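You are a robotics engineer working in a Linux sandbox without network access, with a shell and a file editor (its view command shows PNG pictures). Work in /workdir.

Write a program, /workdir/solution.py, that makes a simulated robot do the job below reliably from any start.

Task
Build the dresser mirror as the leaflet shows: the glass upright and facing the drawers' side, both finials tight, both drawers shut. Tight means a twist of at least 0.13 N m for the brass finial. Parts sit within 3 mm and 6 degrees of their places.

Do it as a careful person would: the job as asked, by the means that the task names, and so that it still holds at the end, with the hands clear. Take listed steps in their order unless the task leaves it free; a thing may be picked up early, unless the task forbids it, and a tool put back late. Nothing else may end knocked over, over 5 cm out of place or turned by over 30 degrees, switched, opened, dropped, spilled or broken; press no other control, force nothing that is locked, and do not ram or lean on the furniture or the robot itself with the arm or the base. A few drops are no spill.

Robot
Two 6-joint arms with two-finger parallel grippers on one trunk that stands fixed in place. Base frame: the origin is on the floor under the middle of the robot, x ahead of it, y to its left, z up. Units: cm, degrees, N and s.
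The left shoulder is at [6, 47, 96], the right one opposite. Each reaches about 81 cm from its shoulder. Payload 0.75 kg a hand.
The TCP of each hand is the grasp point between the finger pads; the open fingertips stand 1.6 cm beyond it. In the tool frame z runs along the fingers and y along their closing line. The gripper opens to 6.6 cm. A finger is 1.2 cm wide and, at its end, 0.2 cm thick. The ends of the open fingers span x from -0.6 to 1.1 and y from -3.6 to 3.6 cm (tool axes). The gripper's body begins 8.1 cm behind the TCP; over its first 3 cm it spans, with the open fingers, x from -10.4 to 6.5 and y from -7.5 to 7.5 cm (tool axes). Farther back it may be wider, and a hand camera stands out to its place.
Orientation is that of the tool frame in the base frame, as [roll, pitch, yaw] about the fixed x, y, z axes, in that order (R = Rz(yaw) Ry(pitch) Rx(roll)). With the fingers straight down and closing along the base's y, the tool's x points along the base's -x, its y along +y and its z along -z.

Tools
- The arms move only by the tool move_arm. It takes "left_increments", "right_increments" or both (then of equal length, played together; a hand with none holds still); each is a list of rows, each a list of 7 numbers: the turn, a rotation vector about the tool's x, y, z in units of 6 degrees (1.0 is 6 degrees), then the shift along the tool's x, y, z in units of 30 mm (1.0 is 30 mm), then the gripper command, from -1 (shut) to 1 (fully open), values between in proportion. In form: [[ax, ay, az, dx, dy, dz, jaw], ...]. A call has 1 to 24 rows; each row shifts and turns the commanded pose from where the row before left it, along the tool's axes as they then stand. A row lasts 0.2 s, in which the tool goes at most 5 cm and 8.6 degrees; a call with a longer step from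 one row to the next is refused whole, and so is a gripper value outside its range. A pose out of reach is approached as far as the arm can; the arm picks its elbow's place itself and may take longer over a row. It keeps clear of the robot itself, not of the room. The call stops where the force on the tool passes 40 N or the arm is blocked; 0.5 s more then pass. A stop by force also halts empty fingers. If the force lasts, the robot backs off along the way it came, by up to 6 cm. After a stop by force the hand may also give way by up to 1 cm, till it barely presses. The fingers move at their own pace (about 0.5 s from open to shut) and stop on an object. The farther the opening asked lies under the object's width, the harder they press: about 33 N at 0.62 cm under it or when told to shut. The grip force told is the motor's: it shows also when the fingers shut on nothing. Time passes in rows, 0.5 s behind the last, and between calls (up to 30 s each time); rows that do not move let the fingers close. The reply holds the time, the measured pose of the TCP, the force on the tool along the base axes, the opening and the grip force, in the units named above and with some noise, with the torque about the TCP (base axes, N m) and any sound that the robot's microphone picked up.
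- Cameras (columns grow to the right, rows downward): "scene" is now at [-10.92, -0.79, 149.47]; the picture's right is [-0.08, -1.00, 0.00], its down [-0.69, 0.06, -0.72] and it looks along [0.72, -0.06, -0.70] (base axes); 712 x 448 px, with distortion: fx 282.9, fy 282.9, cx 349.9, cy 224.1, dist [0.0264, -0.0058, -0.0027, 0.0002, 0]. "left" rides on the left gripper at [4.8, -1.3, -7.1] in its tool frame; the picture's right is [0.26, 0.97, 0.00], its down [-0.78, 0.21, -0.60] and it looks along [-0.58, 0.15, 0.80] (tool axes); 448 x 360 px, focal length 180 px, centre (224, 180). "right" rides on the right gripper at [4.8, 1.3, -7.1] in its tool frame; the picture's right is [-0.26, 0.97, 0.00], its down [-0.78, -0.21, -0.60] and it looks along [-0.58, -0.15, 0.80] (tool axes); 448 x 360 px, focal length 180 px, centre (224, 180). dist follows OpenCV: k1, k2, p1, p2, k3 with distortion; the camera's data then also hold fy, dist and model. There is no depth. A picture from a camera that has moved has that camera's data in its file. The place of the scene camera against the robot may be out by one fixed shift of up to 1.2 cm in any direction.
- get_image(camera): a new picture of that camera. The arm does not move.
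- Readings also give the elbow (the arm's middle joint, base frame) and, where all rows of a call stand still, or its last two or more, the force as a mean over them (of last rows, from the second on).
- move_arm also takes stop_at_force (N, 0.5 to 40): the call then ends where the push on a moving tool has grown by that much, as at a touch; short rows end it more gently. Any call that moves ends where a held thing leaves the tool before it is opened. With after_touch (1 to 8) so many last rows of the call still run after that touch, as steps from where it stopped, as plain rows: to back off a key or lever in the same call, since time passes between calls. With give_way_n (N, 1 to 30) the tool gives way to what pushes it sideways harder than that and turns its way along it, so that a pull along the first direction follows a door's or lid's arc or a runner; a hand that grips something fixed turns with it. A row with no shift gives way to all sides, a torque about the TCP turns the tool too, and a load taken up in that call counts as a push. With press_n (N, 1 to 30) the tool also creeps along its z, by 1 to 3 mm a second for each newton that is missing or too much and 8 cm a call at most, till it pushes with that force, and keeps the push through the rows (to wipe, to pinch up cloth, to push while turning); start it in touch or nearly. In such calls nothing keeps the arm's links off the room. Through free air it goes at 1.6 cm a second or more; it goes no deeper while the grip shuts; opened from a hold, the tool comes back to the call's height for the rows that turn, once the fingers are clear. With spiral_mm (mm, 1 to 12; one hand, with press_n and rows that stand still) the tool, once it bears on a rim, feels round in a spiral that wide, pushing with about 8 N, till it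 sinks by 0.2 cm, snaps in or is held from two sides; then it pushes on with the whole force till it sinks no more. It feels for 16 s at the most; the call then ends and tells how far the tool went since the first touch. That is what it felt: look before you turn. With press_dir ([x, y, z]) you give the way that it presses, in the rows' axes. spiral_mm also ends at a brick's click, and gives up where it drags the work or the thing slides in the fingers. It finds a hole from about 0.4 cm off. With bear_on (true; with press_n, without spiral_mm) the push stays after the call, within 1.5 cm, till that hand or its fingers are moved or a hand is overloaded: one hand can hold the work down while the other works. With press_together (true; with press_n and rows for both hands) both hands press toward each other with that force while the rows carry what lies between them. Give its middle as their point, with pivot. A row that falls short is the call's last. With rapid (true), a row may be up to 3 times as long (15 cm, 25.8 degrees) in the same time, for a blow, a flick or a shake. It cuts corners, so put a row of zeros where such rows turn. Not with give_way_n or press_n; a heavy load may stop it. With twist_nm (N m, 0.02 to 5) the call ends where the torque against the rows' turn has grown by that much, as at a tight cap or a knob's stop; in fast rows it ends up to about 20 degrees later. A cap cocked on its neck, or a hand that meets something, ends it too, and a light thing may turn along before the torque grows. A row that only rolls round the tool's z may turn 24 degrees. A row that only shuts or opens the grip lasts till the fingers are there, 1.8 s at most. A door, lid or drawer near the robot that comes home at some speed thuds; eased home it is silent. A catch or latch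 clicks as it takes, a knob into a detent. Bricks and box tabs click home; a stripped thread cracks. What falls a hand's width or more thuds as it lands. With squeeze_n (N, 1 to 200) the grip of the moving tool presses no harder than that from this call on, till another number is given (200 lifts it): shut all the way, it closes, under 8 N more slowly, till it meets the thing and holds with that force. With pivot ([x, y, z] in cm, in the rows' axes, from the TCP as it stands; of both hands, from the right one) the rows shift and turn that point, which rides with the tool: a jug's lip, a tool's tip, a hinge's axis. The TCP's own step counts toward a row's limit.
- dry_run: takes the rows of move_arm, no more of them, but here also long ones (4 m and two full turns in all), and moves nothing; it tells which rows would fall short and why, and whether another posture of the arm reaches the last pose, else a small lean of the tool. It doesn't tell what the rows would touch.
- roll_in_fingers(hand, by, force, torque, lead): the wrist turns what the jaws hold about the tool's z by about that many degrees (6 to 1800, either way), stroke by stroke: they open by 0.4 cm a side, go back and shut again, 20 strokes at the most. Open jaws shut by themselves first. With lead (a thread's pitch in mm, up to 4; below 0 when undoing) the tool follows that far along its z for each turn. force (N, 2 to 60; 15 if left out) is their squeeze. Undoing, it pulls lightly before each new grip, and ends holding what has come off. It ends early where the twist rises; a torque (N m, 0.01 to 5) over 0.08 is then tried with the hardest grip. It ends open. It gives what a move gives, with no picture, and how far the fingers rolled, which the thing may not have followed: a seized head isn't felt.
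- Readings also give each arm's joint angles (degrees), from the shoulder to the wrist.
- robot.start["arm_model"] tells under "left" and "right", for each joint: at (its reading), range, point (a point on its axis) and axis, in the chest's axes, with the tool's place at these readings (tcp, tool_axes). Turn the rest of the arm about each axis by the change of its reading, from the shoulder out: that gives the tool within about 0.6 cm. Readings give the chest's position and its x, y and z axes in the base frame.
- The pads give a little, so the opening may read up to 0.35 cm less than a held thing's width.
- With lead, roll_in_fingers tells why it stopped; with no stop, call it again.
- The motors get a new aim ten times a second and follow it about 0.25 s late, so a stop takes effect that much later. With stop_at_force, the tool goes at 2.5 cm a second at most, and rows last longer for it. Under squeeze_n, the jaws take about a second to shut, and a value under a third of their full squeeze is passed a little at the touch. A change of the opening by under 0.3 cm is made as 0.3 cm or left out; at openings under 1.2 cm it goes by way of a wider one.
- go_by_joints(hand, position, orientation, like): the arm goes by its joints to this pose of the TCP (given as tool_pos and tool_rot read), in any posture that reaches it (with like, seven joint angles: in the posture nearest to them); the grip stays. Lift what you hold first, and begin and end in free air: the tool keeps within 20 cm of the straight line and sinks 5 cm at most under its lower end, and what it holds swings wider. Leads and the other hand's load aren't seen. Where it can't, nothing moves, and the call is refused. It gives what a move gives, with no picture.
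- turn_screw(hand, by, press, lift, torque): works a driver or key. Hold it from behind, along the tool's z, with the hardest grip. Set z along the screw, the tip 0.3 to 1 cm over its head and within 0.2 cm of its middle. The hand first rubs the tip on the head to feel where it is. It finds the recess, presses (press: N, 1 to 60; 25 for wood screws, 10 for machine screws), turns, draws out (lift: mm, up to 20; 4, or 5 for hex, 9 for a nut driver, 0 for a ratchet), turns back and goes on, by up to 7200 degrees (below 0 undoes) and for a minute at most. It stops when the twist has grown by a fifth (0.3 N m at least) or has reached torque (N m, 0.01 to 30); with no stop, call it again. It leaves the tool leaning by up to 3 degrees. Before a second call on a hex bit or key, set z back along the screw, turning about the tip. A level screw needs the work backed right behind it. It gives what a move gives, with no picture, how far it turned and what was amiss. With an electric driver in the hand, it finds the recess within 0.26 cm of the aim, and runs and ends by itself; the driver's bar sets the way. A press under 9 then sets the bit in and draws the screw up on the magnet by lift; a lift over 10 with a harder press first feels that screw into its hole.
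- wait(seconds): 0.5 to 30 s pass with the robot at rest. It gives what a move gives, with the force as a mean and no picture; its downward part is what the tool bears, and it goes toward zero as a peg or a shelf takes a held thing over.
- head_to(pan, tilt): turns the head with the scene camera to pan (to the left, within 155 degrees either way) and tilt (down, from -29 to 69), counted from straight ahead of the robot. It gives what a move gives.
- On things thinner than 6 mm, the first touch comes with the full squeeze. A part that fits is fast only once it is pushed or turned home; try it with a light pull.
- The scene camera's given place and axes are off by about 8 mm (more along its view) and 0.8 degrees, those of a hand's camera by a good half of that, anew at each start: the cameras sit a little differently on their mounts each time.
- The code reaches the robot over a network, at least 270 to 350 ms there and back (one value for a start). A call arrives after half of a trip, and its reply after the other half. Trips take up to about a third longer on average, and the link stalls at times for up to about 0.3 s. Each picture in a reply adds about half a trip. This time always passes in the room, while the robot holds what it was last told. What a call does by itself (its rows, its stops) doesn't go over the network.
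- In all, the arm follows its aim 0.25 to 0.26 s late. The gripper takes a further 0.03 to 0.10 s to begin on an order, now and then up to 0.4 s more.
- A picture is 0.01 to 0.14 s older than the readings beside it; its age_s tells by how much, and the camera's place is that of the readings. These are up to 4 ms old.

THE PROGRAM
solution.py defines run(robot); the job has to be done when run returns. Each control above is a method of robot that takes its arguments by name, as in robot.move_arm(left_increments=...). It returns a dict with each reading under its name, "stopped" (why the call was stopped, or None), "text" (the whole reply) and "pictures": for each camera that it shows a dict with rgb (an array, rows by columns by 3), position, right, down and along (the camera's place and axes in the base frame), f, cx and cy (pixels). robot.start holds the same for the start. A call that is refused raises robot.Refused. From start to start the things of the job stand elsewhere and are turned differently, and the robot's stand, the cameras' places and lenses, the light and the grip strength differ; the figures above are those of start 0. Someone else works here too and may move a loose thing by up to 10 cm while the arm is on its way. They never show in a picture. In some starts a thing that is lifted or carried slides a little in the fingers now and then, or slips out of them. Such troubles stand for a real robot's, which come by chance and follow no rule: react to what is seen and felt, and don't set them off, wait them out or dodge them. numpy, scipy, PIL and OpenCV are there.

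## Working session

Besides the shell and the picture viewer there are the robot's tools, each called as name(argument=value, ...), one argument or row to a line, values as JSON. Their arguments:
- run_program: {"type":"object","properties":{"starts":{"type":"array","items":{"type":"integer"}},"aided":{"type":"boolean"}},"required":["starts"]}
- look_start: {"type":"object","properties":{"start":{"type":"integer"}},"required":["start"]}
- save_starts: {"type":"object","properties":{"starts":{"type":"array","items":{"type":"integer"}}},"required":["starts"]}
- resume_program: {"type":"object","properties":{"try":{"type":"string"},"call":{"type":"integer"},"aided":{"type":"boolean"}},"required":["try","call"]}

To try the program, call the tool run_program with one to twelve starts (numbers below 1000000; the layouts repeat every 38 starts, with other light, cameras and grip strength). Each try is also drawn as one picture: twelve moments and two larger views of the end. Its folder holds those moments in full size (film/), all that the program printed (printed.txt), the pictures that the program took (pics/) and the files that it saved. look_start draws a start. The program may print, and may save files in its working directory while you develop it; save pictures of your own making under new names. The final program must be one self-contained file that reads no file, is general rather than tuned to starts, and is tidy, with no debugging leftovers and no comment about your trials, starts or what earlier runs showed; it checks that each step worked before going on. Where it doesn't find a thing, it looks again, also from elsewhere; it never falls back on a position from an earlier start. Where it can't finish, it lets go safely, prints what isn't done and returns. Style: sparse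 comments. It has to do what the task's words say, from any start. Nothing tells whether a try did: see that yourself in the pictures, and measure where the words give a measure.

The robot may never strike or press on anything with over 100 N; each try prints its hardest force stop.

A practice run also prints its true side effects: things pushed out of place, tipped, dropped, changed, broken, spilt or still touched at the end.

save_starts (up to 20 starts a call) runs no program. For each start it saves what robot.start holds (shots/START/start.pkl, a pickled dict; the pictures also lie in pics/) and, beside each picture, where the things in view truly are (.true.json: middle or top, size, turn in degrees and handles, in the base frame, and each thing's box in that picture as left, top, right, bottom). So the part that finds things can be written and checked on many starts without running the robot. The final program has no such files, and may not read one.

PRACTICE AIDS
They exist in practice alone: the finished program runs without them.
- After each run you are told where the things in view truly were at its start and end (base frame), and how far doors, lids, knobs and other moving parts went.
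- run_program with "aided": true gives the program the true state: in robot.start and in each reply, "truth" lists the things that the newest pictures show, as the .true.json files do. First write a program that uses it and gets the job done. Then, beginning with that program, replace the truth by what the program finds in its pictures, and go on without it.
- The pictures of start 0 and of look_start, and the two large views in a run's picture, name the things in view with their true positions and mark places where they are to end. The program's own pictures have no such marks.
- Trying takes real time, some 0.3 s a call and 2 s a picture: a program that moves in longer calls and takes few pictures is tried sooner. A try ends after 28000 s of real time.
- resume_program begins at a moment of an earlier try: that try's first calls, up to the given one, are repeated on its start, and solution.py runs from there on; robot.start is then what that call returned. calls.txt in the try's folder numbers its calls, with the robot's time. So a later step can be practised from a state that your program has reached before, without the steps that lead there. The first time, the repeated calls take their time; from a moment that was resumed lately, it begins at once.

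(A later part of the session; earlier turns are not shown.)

View /tmp/m.png

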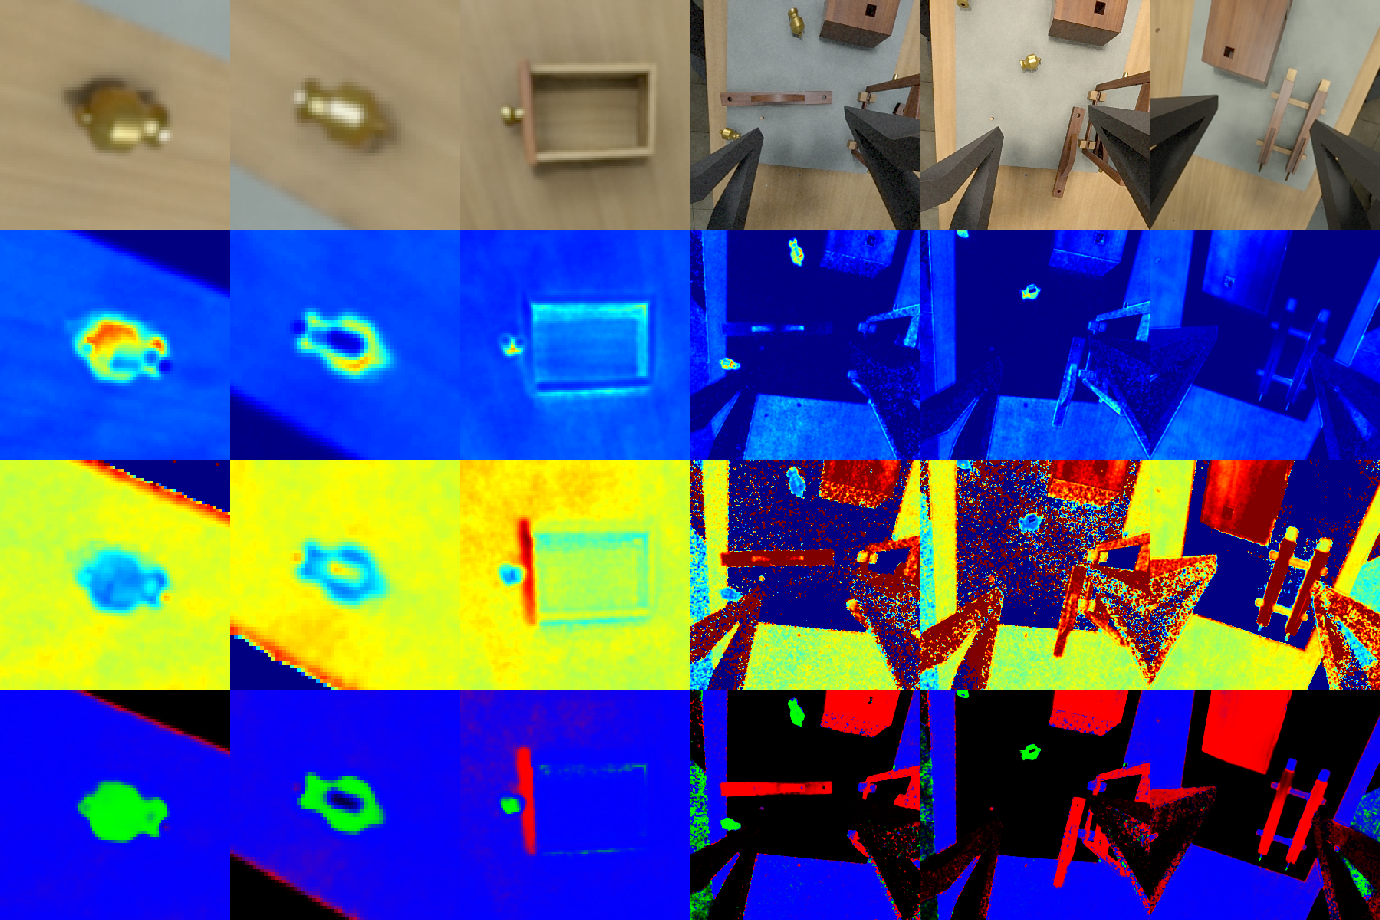

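```bash
cd /workdir/dev; ls; wc -l src/*; cat mk.sh res.sh ex10.py hooks.py off.py ed.py
```

```text
avg.py
base0.py
cal.py
ed.py
ex1.py
ex10.py
ex11.py
ex12.py
ex13.py
ex14.py
ex2.py
ex3.py
ex4.py
ex5.py
ex6.py
ex7.py
ex8.py
ex9.py
fitdev.py
fpar.json
hooks.py
kin.py
lg
lib.py
mk.sh
mont.py
mounts.npy
off.py
par.json
par.py
res.sh
sheet.py
src
t3.py
t6.py
trial.py
tries.py
trk.py
zb.py
zoom.py
zp.py
   129 src/a_geometry.py
   100 src/b_solids.py
    83 src/c_parts.py
    74 src/d_robot.py
   132 src/e_vision.py
   205 src/f_belief.py
   167 src/g_arm.py
   149 src/h_space.py
   181 src/i_world.py
   278 src/j_find.py
   163 src/k_grasp.py
   310 src/m_skills.py
    86 src/n_plinth.py
   466 src/p_build.py
  2523 total
#!/bin/sh
cd /workdir/dev; cat src/*.py hooks.py "$@" > ../solution.py; python3 -m py_compile ../solution.py && echo built; date
#!/bin/sh
# res.sh run n ex.py : build with that checkpoint embedded
cd /workdir/dev
python3 - "$1" "$2" > /tmp/state.py <<'P'
import sys,base64,zlib
b=open(f'/workdir/runs/{sys.argv[1]}/ck{int(sys.argv[2]):04d}.pkl','rb').read()
print("import base64,zlib\nSTATE=pickle.loads(zlib.decompress(base64.b64decode(%r)))"%base64.b64encode(zlib.compress(b)))
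P
cat src/*.py hooks.py /tmp/state.py "$3" > ../solution.py; python3 -m py_compile ../solution.py && echo built; date
_run,_Builder=run,Builder
_print,_said=print,set()
def print(*t,**k):
    if k or t not in _said: _print(*t,**k)
    if not k: _said.add(t)
def run(robot):
    def job(w):
        global Builder
        Builder=lambda r:w
        _run(robot)
    guarded(robot,job)
# ---- dev only
import pickle, time, traceback, os
np.set_printoptions(precision=2,suppress=True,linewidth=200)
LOG=open('log.txt','w'); DEV=dict(calls=0,pics=0,truth=None,t0=time.process_time())
def say(*a): print(f"[{DEV['calls']}]",*a,file=LOG,flush=True)
def deg6(d): return np.round(d/[1,1,1,DEG,DEG,DEG],2)
def truth_items(tr):
    out=[]; by=[t for t in tr if 'board' in t['name']]; byaw=by[0]['yaw']*DEG
    for t in tr:
        n=t['name'].split()[-1]; c=np.array(t['centre'],float); B=pose(rot(Z*t['yaw']*DEG),[c[0],c[1],74.9])
        if n in('plinth','rail','mirror','board'): out.append((n,B))
        if n=='drawer' and t['tilt']==0: out.append((n,B@shift(0,-3.25,0)))
        if n=='upright': out.append((n,pose(frame(rot(Z*byaw)@-X,Z),c)@shift(z=-8.45)))
    return out
_call=World.call
def call(self,name,**a):
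    r=_call(self,name,**a); DEV['calls']+=1; DEV['reply']=r
    if 'truth' in r and name=='get_image': DEV['truth']=r['truth']
    opts={k:v for k,v in a.items() if 'increments' not in k}
    if name!='get_image':
        t=' '.join(l for l in r['text'].split('\n') if not l.startswith(('left_','right_','chest','head pan','clock','hardest','stops so')) and 'joints allow' not in l)
        if t.strip() or name=='roll_in_fingers': say(name,opts if name=='roll_in_fingers' else '','|',t[:600],[k for k in r if not k.startswith(('left','right','chest'))] if name=='roll_in_fingers' else '')
    return r
World.call=call
def overlay(w,pic,tag=''):
    im=cv2.resize((255*(pic.rgb[...,::-1]/255.)**.7).astype(np.uint8),None,fx=2,fy=2,interpolation=cv2.INTER_CUBIC)
    frames,items=w.placed(); C=pic.camera.pose()
    for k,f in enumerate(frames):
        if isinstance(f,Part):
            o=Outline(pic,C,items,k)
            if len(o.points):
                for u,v in pic.project(C,apply(f.pose(),o.points))[::2]: im[max(int(2*v+.5),0):int(2*v+2.5),max(int(2*u+.5),0):int(2*u+2.5)]=(0,255,0)
    cv2.putText(im,f"{DEV['calls']} {tag}",(5,20),0,.7,(0,255,255),2)
    cv2.imwrite(f"o{DEV['calls']:04d}.jpg",im,[1,85])
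def versus_truth(w,parts):
    out=''
    if DEV['truth']:
        for p in parts:
            cs=[t for t in DEV['truth'] if t['name'].split()[-1]==p.kind]
            if cs and p.known:
                m=p.middle(); t=min(cs,key=lambda t:norm(m-t['centre'])); out+=f" {p.kind[:3]} err{np.round(m-t['centre'],1)} t{t['tilt']}"
    return out
_absorb=World.absorb
def absorb(self,pic):
    before=pickle.dumps(state_of(self)); r=_absorb(self,pic)
    if self.robot and hasattr(self.robot,'move_arm'):
        pickle.dump(dict(before=before,after=pickle.dumps(state_of(self)),png=cv2.imencode('.png',pic.rgb)[1],f=pic.f,centre=pic.centre,told=pic.told,camera=self.belief.nodes.index(pic.camera),truth=DEV['truth'],
            support={self.belief.nodes.index(k):tuple(v) for k,v in r.items()}),open(f"l{DEV['calls']:04d}.pkl",'wb'))
    else: return r
    who=[a.name for a in self.arms if a.camera is pic.camera] or ['head']
    say('look',who[0],' '.join(f"{p.kind[:3]}:{s.share:.2f}/{s.amount:.0f}" for p,s in r.items() if s.amount),versus_truth(self,[a.held for a in self.arms if a.held]+[self.plinth]))
    overlay(self,pic,who[0]); return r
World.absorb=absorb
_find=find
def find(w,part,pictures,near=None,share=0.68):
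    t=time.process_time(); r=_find(w,part,pictures,near,share)
    say('find',part.kind,r,[(round(t[0]),round(float(t[1]),2)) for t in w.trials[:3]],part.middle(),versus_truth(w,[part]),'%.1fs'%(time.process_time()-t)); return r
def checkpoint(w,name):
    pickle.dump(state_of(w),open(f"ck{DEV['calls']:04d}.pkl",'wb')); say('CHECKPOINT',name,DEV.get('reply',{}).get('clock'))
def state_of(w):
    return dict(P=w.belief.P,means=[n.mean for n in w.belief.nodes],parents=[w.belief.nodes.index(n.parent) if getattr(n,'parent',None) else None for n in w.belief.nodes],
      parts=[{k:v for k,v in vars(p).items() if k not in('belief','parent','mean','slot','shape','boxes','corners')} for p in [w.board]+w.parts],
      arms=[dict(aim=a.aim,lead=a.lead,trim=a.trim,jaw=a.jaw,adrift=a.adrift,opening=a.opening,read=a.joints.read,held=w.parts.index(a.held) if a.held else None,grasp=tuple(a.grasp) if a.grasp else None) for a in w.arms],
      head_told=w.head_told,leaflet=w.leaflet,white={w.belief.nodes.index(k):v for k,v in w.white.items()},calls=DEV['calls'])
def restore(cls,robot,state):
    class Dummy: start=None
    keep=Arm.take_reading; Arm.take_reading=lambda s,r:None; w=cls(robot); Arm.take_reading=keep
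    w.belief.P=state['P']
    for n,m,p in zip(w.belief.nodes,state['means'],state['parents']):
        n.mean=m
        if isinstance(n,Frame): n.parent=None if p is None else w.belief.nodes[p]
    for p,d in zip([w.board]+w.parts,state['parts']): vars(p).update({k:v for k,v in d.items() if k!='failures' or v.shape==p.failures.shape})
    for a,d in zip(w.arms,state['arms']):
        a.aim,a.lead,a.trim,a.jaw,a.opening,a.joints.read=d['aim'],d['lead'],d['trim'],d['jaw'],d['opening'],d['read']
        a.adrift=True; a.held=None if d['held'] is None else w.parts[d['held']]; a.grasp=Grasp(*d['grasp']) if d['grasp'] else None
    w.leaflet=state.get('leaflet'); w.head_told=state['head_told']; w.white={w.belief.nodes[k]:v for k,v in state['white'].items()}; DEV['calls']=state['calls']
    return w
_follow=Arm.follow
def follow(self,path,keep_lead=False):
    r=_follow(self,path,keep_lead); G=forward(self.side,np.asarray(path)[-1])
    say('  mv',self.name[0],len(path),'at',np.round(self.pose()[:3,3],1),'miss',deg6(gap(G,self.pose())),'F',DEV['reply'][self.name+'_contact_force'],'w',self.opening); return r
Arm.follow=follow
_set_jaw=Arm.set_jaw
def set_jaw(self,o,**k):
    r=_set_jaw(self,o,**k); say('  jaw',self.name[0],round(float(o),2),'->',self.opening,DEV['reply'][self.name+'_finger_force'],self.pose()[:3,3]); return r
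Arm.set_jaw=set_jaw
_anchor=Arm.anchor
def anchor(self):
    T=self.pose(); n=DEV['calls']; _anchor(self); d=deg6(gap(T,self.pose()))
    if n==DEV['calls']: say('  ANCHOR REFUSED')
    elif np.abs(d[:3]).max()>.15 or np.abs(d[3:]).max()>.5: say('  anchor moved',d)
Arm.anchor=anchor
def guarded(robot,job):
    w=restore(Builder,robot,STATE) if 'STATE' in globals() else Builder(robot)
    if 'STATE' in globals():
        for a in w.arms:
            for s,f in a.fingers.items(): f.mean=shift(y=s*a.opening/2)
    try: job(w)
    except Exception:
        say(traceback.format_exc()); print(traceback.format_exc()[-200:])
    checkpoint(w,'end'); say('cpu',time.process_time()-DEV['t0'])
from lib import *
def boot(g):
    load(g); exec(open('/workdir/dev/hooks.py').read().replace("LOG=open('log.txt','w')","LOG=sys.stdout"),g)
    class Rb: start=None
    g['world_at']=lambda run,n: g['restore'](g['Builder'],Rb(),pickle.load(open(f'/workdir/runs/{run}/ck{n:04d}.pkl','rb')))
    def look_at(run,n,which='after'):
        import cv2
        d=pickle.load(open(f'/workdir/runs/{run}/l{n:04d}.pkl','rb')); w=g['restore'](g['Builder'],Rb(),pickle.loads(d[which])); T=d['told']
        p=g['Picture'](dict(rgb=cv2.imdecode(d['png'],1),f=d['f'],cx=d['centre'][0]+.5,cy=d['centre'][1]+.5,along=T[:3,2],right=T[:3,0],position=T[:3,3]))
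        for a in w.arms:
            for s,f in a.fingers.items(): f.mean=g['shift'](y=s*a.opening/2)
        p.camera=w.belief.nodes[d['camera']]; w.balance(p); p.d=d; return w,p
    g['look_at']=look_at
import re
def sub(f,a,b,n=1):
    p='/workdir/dev/src/'+f if not f.startswith('/') else f; s=open(p).read()
    assert s.count(a)>=1,(f,a[:60]); assert n==0 or s.count(a)==n,(f,a[:60],s.count(a)); open(p,'w').write(s.replace(a,b))
def between(f,a,b,new):
    p='/workdir/dev/src/'+f; s=open(p).read(); i=s.index(a); j=s.index(b,i) if b else len(s); open(p,'w').write(s[:i]+new+s[j:])
```

```bash
cd /workdir/dev; cat src/a_geometry.py src/b_solids.py src/c_parts.py src/d_robot.py
```

```text
"""Builds the dresser mirror: uprights, mirror, crest rail, finials, drawers.

Parts are found by fitting solid models to the edges in the pictures. One Kalman filter holds the
parts' poses together with the errors of the arms and cameras. Units: cm, N, radians.
"""
import collections
import contextlib
import itertools
import math

import cv2
import numpy as np
from scipy import ndimage
from scipy.sparse import csgraph
from scipy.spatial.transform import Rotation

DEG = math.pi / 180
X, Y, Z = np.eye(3)


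# ---------------------------------------------------------------- geometry

def norm(v):
    return float(np.linalg.norm(v))


def unit(v):
    return np.asarray(v, float) / norm(v)


def rot(v):
    return cv2.Rodrigues(np.asarray(v, float))[0]


def rotvec(R):
    return Rotation.from_matrix(R).as_rotvec()


def pose(R=None, p=(0, 0, 0)):
    T = np.eye(4)
    if R is not None:
        T[:3, :3] = R
    T[:3, 3] = p
    return T


def shift(x=0.0, y=0.0, z=0.0):
    return pose(None, (x, y, z))


def turn(axis, angle):
    return pose(rot(np.asarray(axis, float) * angle))


def inv(T):
    out = np.zeros(T.shape)
    out[..., :3, :3] = np.swapaxes(T[..., :3, :3], -1, -2)
    out[..., :3, 3:] = -out[..., :3, :3] @ T[..., :3, 3:]
    out[..., 3, 3] = 1
    return out


def apply(T, points):
    """One point or an array of points under one pose or an array of poses."""
    points = np.asarray(points, float)
    offset = T[..., :3, 3] if points.ndim == 1 else T[..., None, :3, 3]
    return points @ np.swapaxes(T[..., :3, :3], -1, -2) + offset


def frame(z, x):
    """Rotation with the given z axis and its x axis as near to x as can be."""
    z = unit(z)
    x = unit(np.asarray(x, float) - z * np.dot(x, z))
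    return np.column_stack([x, np.cross(z, x), z])


def nudged(T, d):
    """T shifted by d[:3] and turned about its own origin by d[3:], both along the outer axes."""
    return pose(rot(d[3:]) @ T[:3, :3], T[:3, 3] + d[:3])


def gap(A, B):
    """The nudge that takes A to B."""
    return np.concatenate([B[:3, 3] - A[:3, 3], rotvec(B[:3, :3] @ A[:3, :3].T)])


def blend(A, B, t):
    return nudged(A, gap(A, B) * t)


def angle_between(a, b):
    return math.acos(np.clip(np.dot(unit(a), unit(b)), -1, 1))


def heading(v):
    return math.atan2(v[1], v[0])


def wrap(a):
    return (a + math.pi) % (2 * math.pi) - math.pi


def skew(v):
    return np.array([[0, -v[2], v[1]], [v[2], 0, -v[0]], [-v[1], v[0], 0]])


def adjoint(T):
    """Maps a small shift and turn along T's own axes to a twist about the base's origin."""
    R = T[:3, :3]
    return np.block([[R, skew(T[:3, 3]) @ R], [np.zeros((3, 3)), R]])


def spins(axis, angles):
    """Poses that turn about axis number 0, 1 or 2 by each of the angles."""
    angles = np.asarray(angles, float)
    T = np.tile(np.eye(4), angles.shape + (1, 1))
    i, j = (axis + 1) % 3, (axis + 2) % 3
    T[..., i, i] = T[..., j, j] = np.cos(angles)
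    T[..., j, i] = np.sin(angles)
    T[..., i, j] = -T[..., j, i]
    return T


def shifts(points):
    T = np.tile(np.eye(4), np.shape(points)[:-1] + (1, 1))
    T[..., :3, 3] = points
    return T




# ---------------------------------------------------------------- solid models

NOTHING, WOOD, PALE, BRASS, BOARD, TABLE, HOLE, GLASS, ROBOT, PAPER = range(10)


class Solid:
    """Convex body between two matching rings of corners."""

    def __init__(self, a, b, material):
        a, b = np.asarray(a, float), np.asarray(b, float)
        n = len(a)
        self.material = material
        self.corners = np.vstack([a, b])
        self.centre = self.corners.mean(0)
        self.radius = np.linalg.norm(self.corners - self.centre, axis=1).max()
        a2, b2 = np.roll(a, -1, 0), np.roll(b, -1, 0)
        normals = np.vstack([np.cross(a2 - b, b2 - a), np.cross(a, a2).sum(0), np.cross(b, b2).sum(0)])
        normals /= np.linalg.norm(normals, axis=1, keepdims=True)
        anchors = np.vstack([(a + a2 + b + b2) / 4, a[:1], b[:1]])
        self.normals = normals * np.sign(((anchors - self.centre) * normals).sum(1))[:, None]
        self.offsets = (self.normals * anchors).sum(1)
        self.edges = [e for i in range(n) for e in
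                      ((a[i], b[i], i, (i - 1) % n), (a[i], a2[i], i, n), (b[i], b2[i], i, n + 1))]


def box(x0, x1, y0, y1, z0, z1, material, taper=0.0):
    def ring(z, d):
        return [(x0 + d, y0 + d, z), (x1 - d, y0 + d, z), (x1 - d, y1 - d, z), (x0 + d, y1 - d, z)]
    return [Solid(ring(z0, 0), ring(z1, taper), material)]


def lathe(profile, material, at=np.eye(4), sides=16):
    t = np.arange(sides) * 2 * math.pi / sides
    rings = [apply(at, np.column_stack([r * np.cos(t), r * np.sin(t), np.full(sides, z)])) for z, r in profile]
    return [Solid(a, b, material) for a, b in zip(rings, rings[1:])]


def arch(half, thick, base, side, top, material):
    """Board standing in the xz plane whose top is a circular arc."""
    rise = top - side
    r = (half * half + rise * rise) / (2 * rise)
    outline = [(x, top - r + math.sqrt(r * r - x * x)) for x in np.linspace(-half, half, 11)]
    outline += [(half, base), (-half, base)]
    return [Solid(*[[(x, y, z) for x, z in outline] for y in (-thick / 2, thick / 2)], material)]


class Shape:
    """Solids with points strung along their edges, except those at or under a height where shadow hides them."""

    def __init__(self, solids, spacing=0.2, shaded=-np.inf):
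        self.solids = solids
        self.corners = np.vstack([s.corners for s in solids])
        self.low, self.high = self.corners.min(0), self.corners.max(0)
        rows = []
        for s in solids:
            for p, q, f, g in s.edges:
                n = max(1, round(norm(q - p) / spacing + 0.013))
                t = (np.arange(n)[:, None] + 0.5) / n
                rest = np.concatenate([unit(q - p), s.normals[f], s.normals[g]])
                rows.append(np.hstack([p + t * (q - p), np.tile(rest, (n, 1))]))
        rows = np.vstack(rows)
        self.points, self.tangents, self.face_a, self.face_b = np.split(rows[rows[:, 2] > shaded + 0.01], 4, axis=1)
        self.sharp = (self.face_a * self.face_b).sum(1) < 0.8

    def outline(self, eye):
        """Indices of the points on creases or on the silhouette, as seen from eye."""
        a = ((eye - self.points) * self.face_a).sum(1) > 0
        b = ((eye - self.points) * self.face_b).sum(1) > 0
        return np.flatnonzero((a != b) | (a & self.sharp))

    def depth_inside(self, points):
        """How far each point lies inside the shape; negative outside."""
        return np.max([(s.offsets - points @ s.normals.T).min(1) for s in self.solids], axis=0)


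def cast(items, eye, rays):
    """Distance, material, normal and item number of what each unit ray from eye meets first."""
    n = len(rays)
    depth, material, normal, owner = np.full(n, 1e4), np.zeros(n, int), np.zeros((n, 3)), np.full(n, -1)
    for k, (shape, T) in enumerate(items):
        o, d = apply(inv(T), eye), rays @ T[:3, :3]
        for s in shape.solids:
            c = s.centre - o
            reach = c @ c - s.radius ** 2
            i = np.flatnonzero(d @ c > math.sqrt(reach)) if reach > 0 else np.arange(n)
            if not len(i):
                continue
            slope = d[i] @ s.normals.T
            slope[slope == 0] = 1e-12
            t = (s.offsets - s.normals @ o) / slope
            entering = np.where(slope < 0, t, -1e9)
            face = entering.argmax(1)
            near = entering[np.arange(len(i)), face]
            hit = (near > 0) & (near < np.where(slope > 0, t, 1e9).min(1)) & (near < depth[i])
            i = i[hit]
            depth[i], material[i], owner[i] = near[hit], s.material, k
            normal[i] = s.normals[face[hit]] @ T[:3, :3].T
    return depth, material, normal, owner
# ---------------------------------------------------------------- the kit

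PLINTH_TOP, UPRIGHT_LENGTH, TENON, STUD, RAIL_BASE = 5.8, 16.5, 2.0, 2.4, 1.1
MORTISE_X, MORTISE_Y, GROOVE_END, PIN_Z = 8.8, 1.2, 8.72, 7.38
DRAWER_X, DRAWER_Z, DRAWER_LENGTH, PLINTH_FRONT = 3.5, 1.5, 8.58, -5.2
FINIAL_BELT, PITCH, BOARD_THICKNESS = 2.1, 0.1, 0.9
BLOCKS = (25.03, 11.5)
BOTH = (-1, 1)


def plinth_solids():
    solids = box(-11.2, 11.2, -5.2, 5.2, 0.8, PLINTH_TOP, WOOD)
    for s in BOTH:
        x = s * MORTISE_X
        solids += box(x - 0.73, x + 0.73, MORTISE_Y - 0.73, MORTISE_Y + 0.73, 5.79, 5.805, HOLE)
        solids += box(s * 0.54, s * 6.46, -5.205, -5.19, 1.65, 4.78, HOLE)
    return solids


def upright_solids():
    """Origin at the tenon's shoulder, groove toward +x."""
    solids = box(-1.1, 1.1, -1, 1, 0, GROOVE_END, WOOD) + box(-1.1, 0.52, -1, 1, GROOVE_END, UPRIGHT_LENGTH, WOOD)
    for s in BOTH:
        solids += box(0.52, 1.1, s * 0.42, s, GROOVE_END, UPRIGHT_LENGTH, WOOD)
    solids += box(-0.73, 0.73, -0.73, 0.73, 0, -TENON, PALE, taper=0.05)
    return solids + lathe([(UPRIGHT_LENGTH, 0.26), (UPRIGHT_LENGTH + STUD, 0.26)], BRASS, sides=12)


def mirror_solids():
    """Origin at the middle of the lower edge, glass toward -y."""
    solids = arch(6.02, 1.28, 11.95, 13.04, 14.2, WOOD) + box(-6.02, 6.02, -0.65, 0.65, 0.1, 1.26, WOOD)
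    solids += box(-6.02, 6.02, -0.1, 0, 1.26, 11.95, GLASS) + box(-6.02, 6.02, 0, 0.1, 1.26, 11.95, GLASS)
    for s in BOTH:
        solids += box(s * 6.02, s * 7.19, -0.7, 0.7, 0, 13.18, WOOD)
        solids += lathe([(7.19, 0.26), (8.2, 0.26)], BRASS, shift(z=PIN_Z) @ turn(Y, s * 90 * DEG), 12)
    return solids


def rail_solids():
    solids = box(-10.4, 10.4, -1.2, 1.2, 0, RAIL_BASE, WOOD) + arch(4.91, 1.16, 1.05, RAIL_BASE, 3.6, WOOD)
    for s in BOTH:
        solids += lathe([(-0.005, 0.38), (RAIL_BASE + 0.005, 0.38)], HOLE, shift(s * MORTISE_X), 12)
    return solids


def drawer_solids():
    """Origin at the bottom behind the front panel, box toward +y; the back is bevelled."""
    half, low, high, back = 2.885, 0.1, 3.12, DRAWER_LENGTH - 0.15
    solids = box(-3.15, 3.15, -0.64, 0, 0, 3.48, WOOD) + box(-half, half, 0, back, low, 0.45, PALE)
    solids += box(-half, half, 8.0, back, 0.45, high, PALE)
    for s in BOTH:
        solids += box(s * (half - 0.41), s * half, 0, 8.0, 0.45, high, PALE)
    solids.append(Solid(*[[(d - half, y, low + d), (half - d, y, low + d), (half - d, y, high - d), (d - half, y, high - d)]
                          for y, d in ((back, 0), (DRAWER_LENGTH, 0.15))], PALE))
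    knob = [(0, 0.25), (0.45, 0.25), (1.05, 0.6), (1.48, 0.52)]
    return solids + lathe(knob, BRASS, shift(0, -0.6, 1.73) @ turn(X, 90 * DEG), 12)


def finial_solids():
    """Origin in the middle of the foot."""
    body = [(0, 0.9), (0.35, 0.9), (0.7, 0.6), (1.55, 1.2), (2.65, 1.2), (3.0, 0.75), (3.25, 0.25), (3.5, 0.35),
            (3.7, 0.12)]
    return lathe(body, BRASS, sides=20) + lathe([(-0.005, 0.28), (0.01, 0.28)], HOLE, sides=12)


def board_solids():
    """Origin in the middle of the top, x along it to the robot's right."""
    solids = box(-37, 37, -16, 16, -BOARD_THICKNESS, 0, BOARD)
    for x in (-29, -19):
        solids += box(x - 0.5, x + 0.5, -13, -2, 0, 0.8, PALE)
    for s, t in itertools.product(BOTH, BOTH):
        x = BLOCKS[0] + 5 * s
        solids += box(x - 0.8, x + 0.8, BLOCKS[1] + 0.75 * t, BLOCKS[1] + 1.96 * t, 0, 1.6, PALE)
    for x in (27, 33):
        solids += lathe([(0, 0.27), (1.0, 0.27)], PALE, shift(x, -9), 12)
    return solids


SHAPES = {"plinth": Shape(plinth_solids(), shaded=0.8), "upright": Shape(upright_solids()),
          "mirror": Shape(mirror_solids()), "rail": Shape(rail_solids()), "drawer": Shape(drawer_solids()),
          "finial": Shape(finial_solids(), 0.1), "board": Shape(board_solids(), 0.3)}


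# ---------------------------------------------------------------- the robot's build

SIDES = {"left": 1, "right": -1}
LOWER = np.radians([-175, -104, 2, -175, -105, -175])
UPPER = np.radians([175, 70, 178, 175, 126, 175])
SHOULDER, ELBOW, FOREARM, HAND = np.array([6.0, 47.0, 96.0]), np.array([5.955, 0, 30.0]), 30.0, 19.975
FLANGE = pose(rot(Y * 90 * DEG), (HAND, 0, 0))
FULL_OPENING = 6.6


def links(side, q):
    """Frames behind the six joints and the tool's frame, for one or many sets of joint angles."""
    q = np.moveaxis(np.asarray(q, float), -1, 0)
    steps = [shift(*SHOULDER * (1, side, 1)) @ spins(2, -side * q[0]), spins(1, q[1]),
             shift(*ELBOW) @ spins(1, q[2] - 90 * DEG), shift(FOREARM) @ spins(0, -side * q[3]),
             spins(1, q[4]), spins(0, -side * q[5]), FLANGE]
    return list(itertools.accumulate(steps, np.matmul))


def forward(side, q):
    return links(side, q)[-1]


def inverse(side, T):
    """Joint angles with the wrist bent forward, for one or many tool poses; NaN where out of reach."""
    w = T[..., :3, 3] - HAND * T[..., :3, 2] - SHOULDER * (1, side, 1)
    yaw, out, up = np.arctan2(w[..., 1], w[..., 0]), np.hypot(w[..., 0], w[..., 1]), w[..., 2]
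    upper, span = norm(ELBOW), np.hypot(out, up)
    cosine = (upper ** 2 + span ** 2 - FOREARM ** 2) / (2 * upper * span)
    lean = np.arctan2(out, up) - np.arccos(np.clip(cosine, -1, 1))
    slope = np.arctan2(out - upper * np.sin(lean), up - upper * np.cos(lean))
    shoulder = lean - math.atan2(ELBOW[0], ELBOW[2])
    M = inv(spins(2, yaw) @ spins(1, slope - 90 * DEG)) @ T @ inv(FLANGE)
    q = np.stack([-side * yaw, shoulder, slope - shoulder, -side * np.arctan2(M[..., 1, 0], -M[..., 2, 0]),
                  np.arccos(np.clip(M[..., 0, 0], -1, 1)), -side * np.arctan2(M[..., 0, 1], M[..., 0, 2])], axis=-1)
    return np.where((cosine < 1)[..., None], q, np.nan)


def screws(side, q):
    """Twist of the tool about the base's origin for each joint, as columns."""
    frames = links(side, q)
    axes = np.array([sign * T[:3, k] for T, k, sign in zip(frames, (2, 1, 1, 0, 1, 0), (-side, 1, 1, -side, 1, -side))])
    return np.hstack([np.cross([T[:3, 3] for T in frames[:6]], axes), axes]).T


def posture_change(a, b):
    return np.abs(a - b) @ (1, 1, 1, 1, 1, 0.05)


def camera_mount(side):
    return pose(frame([-0.5765, 0.153 * side, 0.803], [0.256 * side, 0.9665, 0]), (4.84, -1.22 * side, -7.14))


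def finger_shape(s):
    """The finger on side s of the tool's y, with the jaws shut."""
    tip = [(0.15, -0.11 * s, 1.94), (0.81, -0.11 * s, 1.65), (0.81, 0.01 * s, 1.65), (0.15, 0.01 * s, 1.94)]
    root = [(-1.82, 0.43 * s, -3.5), (1.83, 0.43 * s, -3.5), (1.83, 2.34 * s, -3.5), (-1.82, 2.34 * s, -3.5)]
    return Shape([Solid(tip, root, ROBOT)])


def knuckle_shape(s):
    side_view = [(-1.9, -3.2), (1.8, -3.2), (2.4, -4.4), (2.5, -5.2), (2.2, -8.1), (-2.4, -8.1), (-2.4, -5.4)]
    return Shape([Solid(*[[(x, s * y, z) for x, z in side_view] for y in (0.35, 2.7)], ROBOT)], 10)


FINGERS = {s: finger_shape(s) for s in BOTH}
KNUCKLES = {s: knuckle_shape(s) for s in BOTH}
HAND_BOXES = [(-2.7, 2.7, -7.5, 7.5, -11.1, -8.1), (2.7, 6.5, -3.2, 3.2, -10.5, -6.2),
              (-11.5, -2.7, -2.3, 2.3, -15, -9.0), (-2.7, 2.7, -2.7, 2.7, -22, -11.1)]
FOREARM_BOX, UPPER_ARM_BOX = (-32, 2, -3.5, 3.5, -3.5, 3.5), (-3, 8, -4, 4, -3, 33)
HAND_SHAPE = Shape([s for b in HAND_BOXES for s in box(*b, ROBOT)], 10)
FOREARM_SHAPE = Shape(box(*FOREARM_BOX, ROBOT), 10)
```

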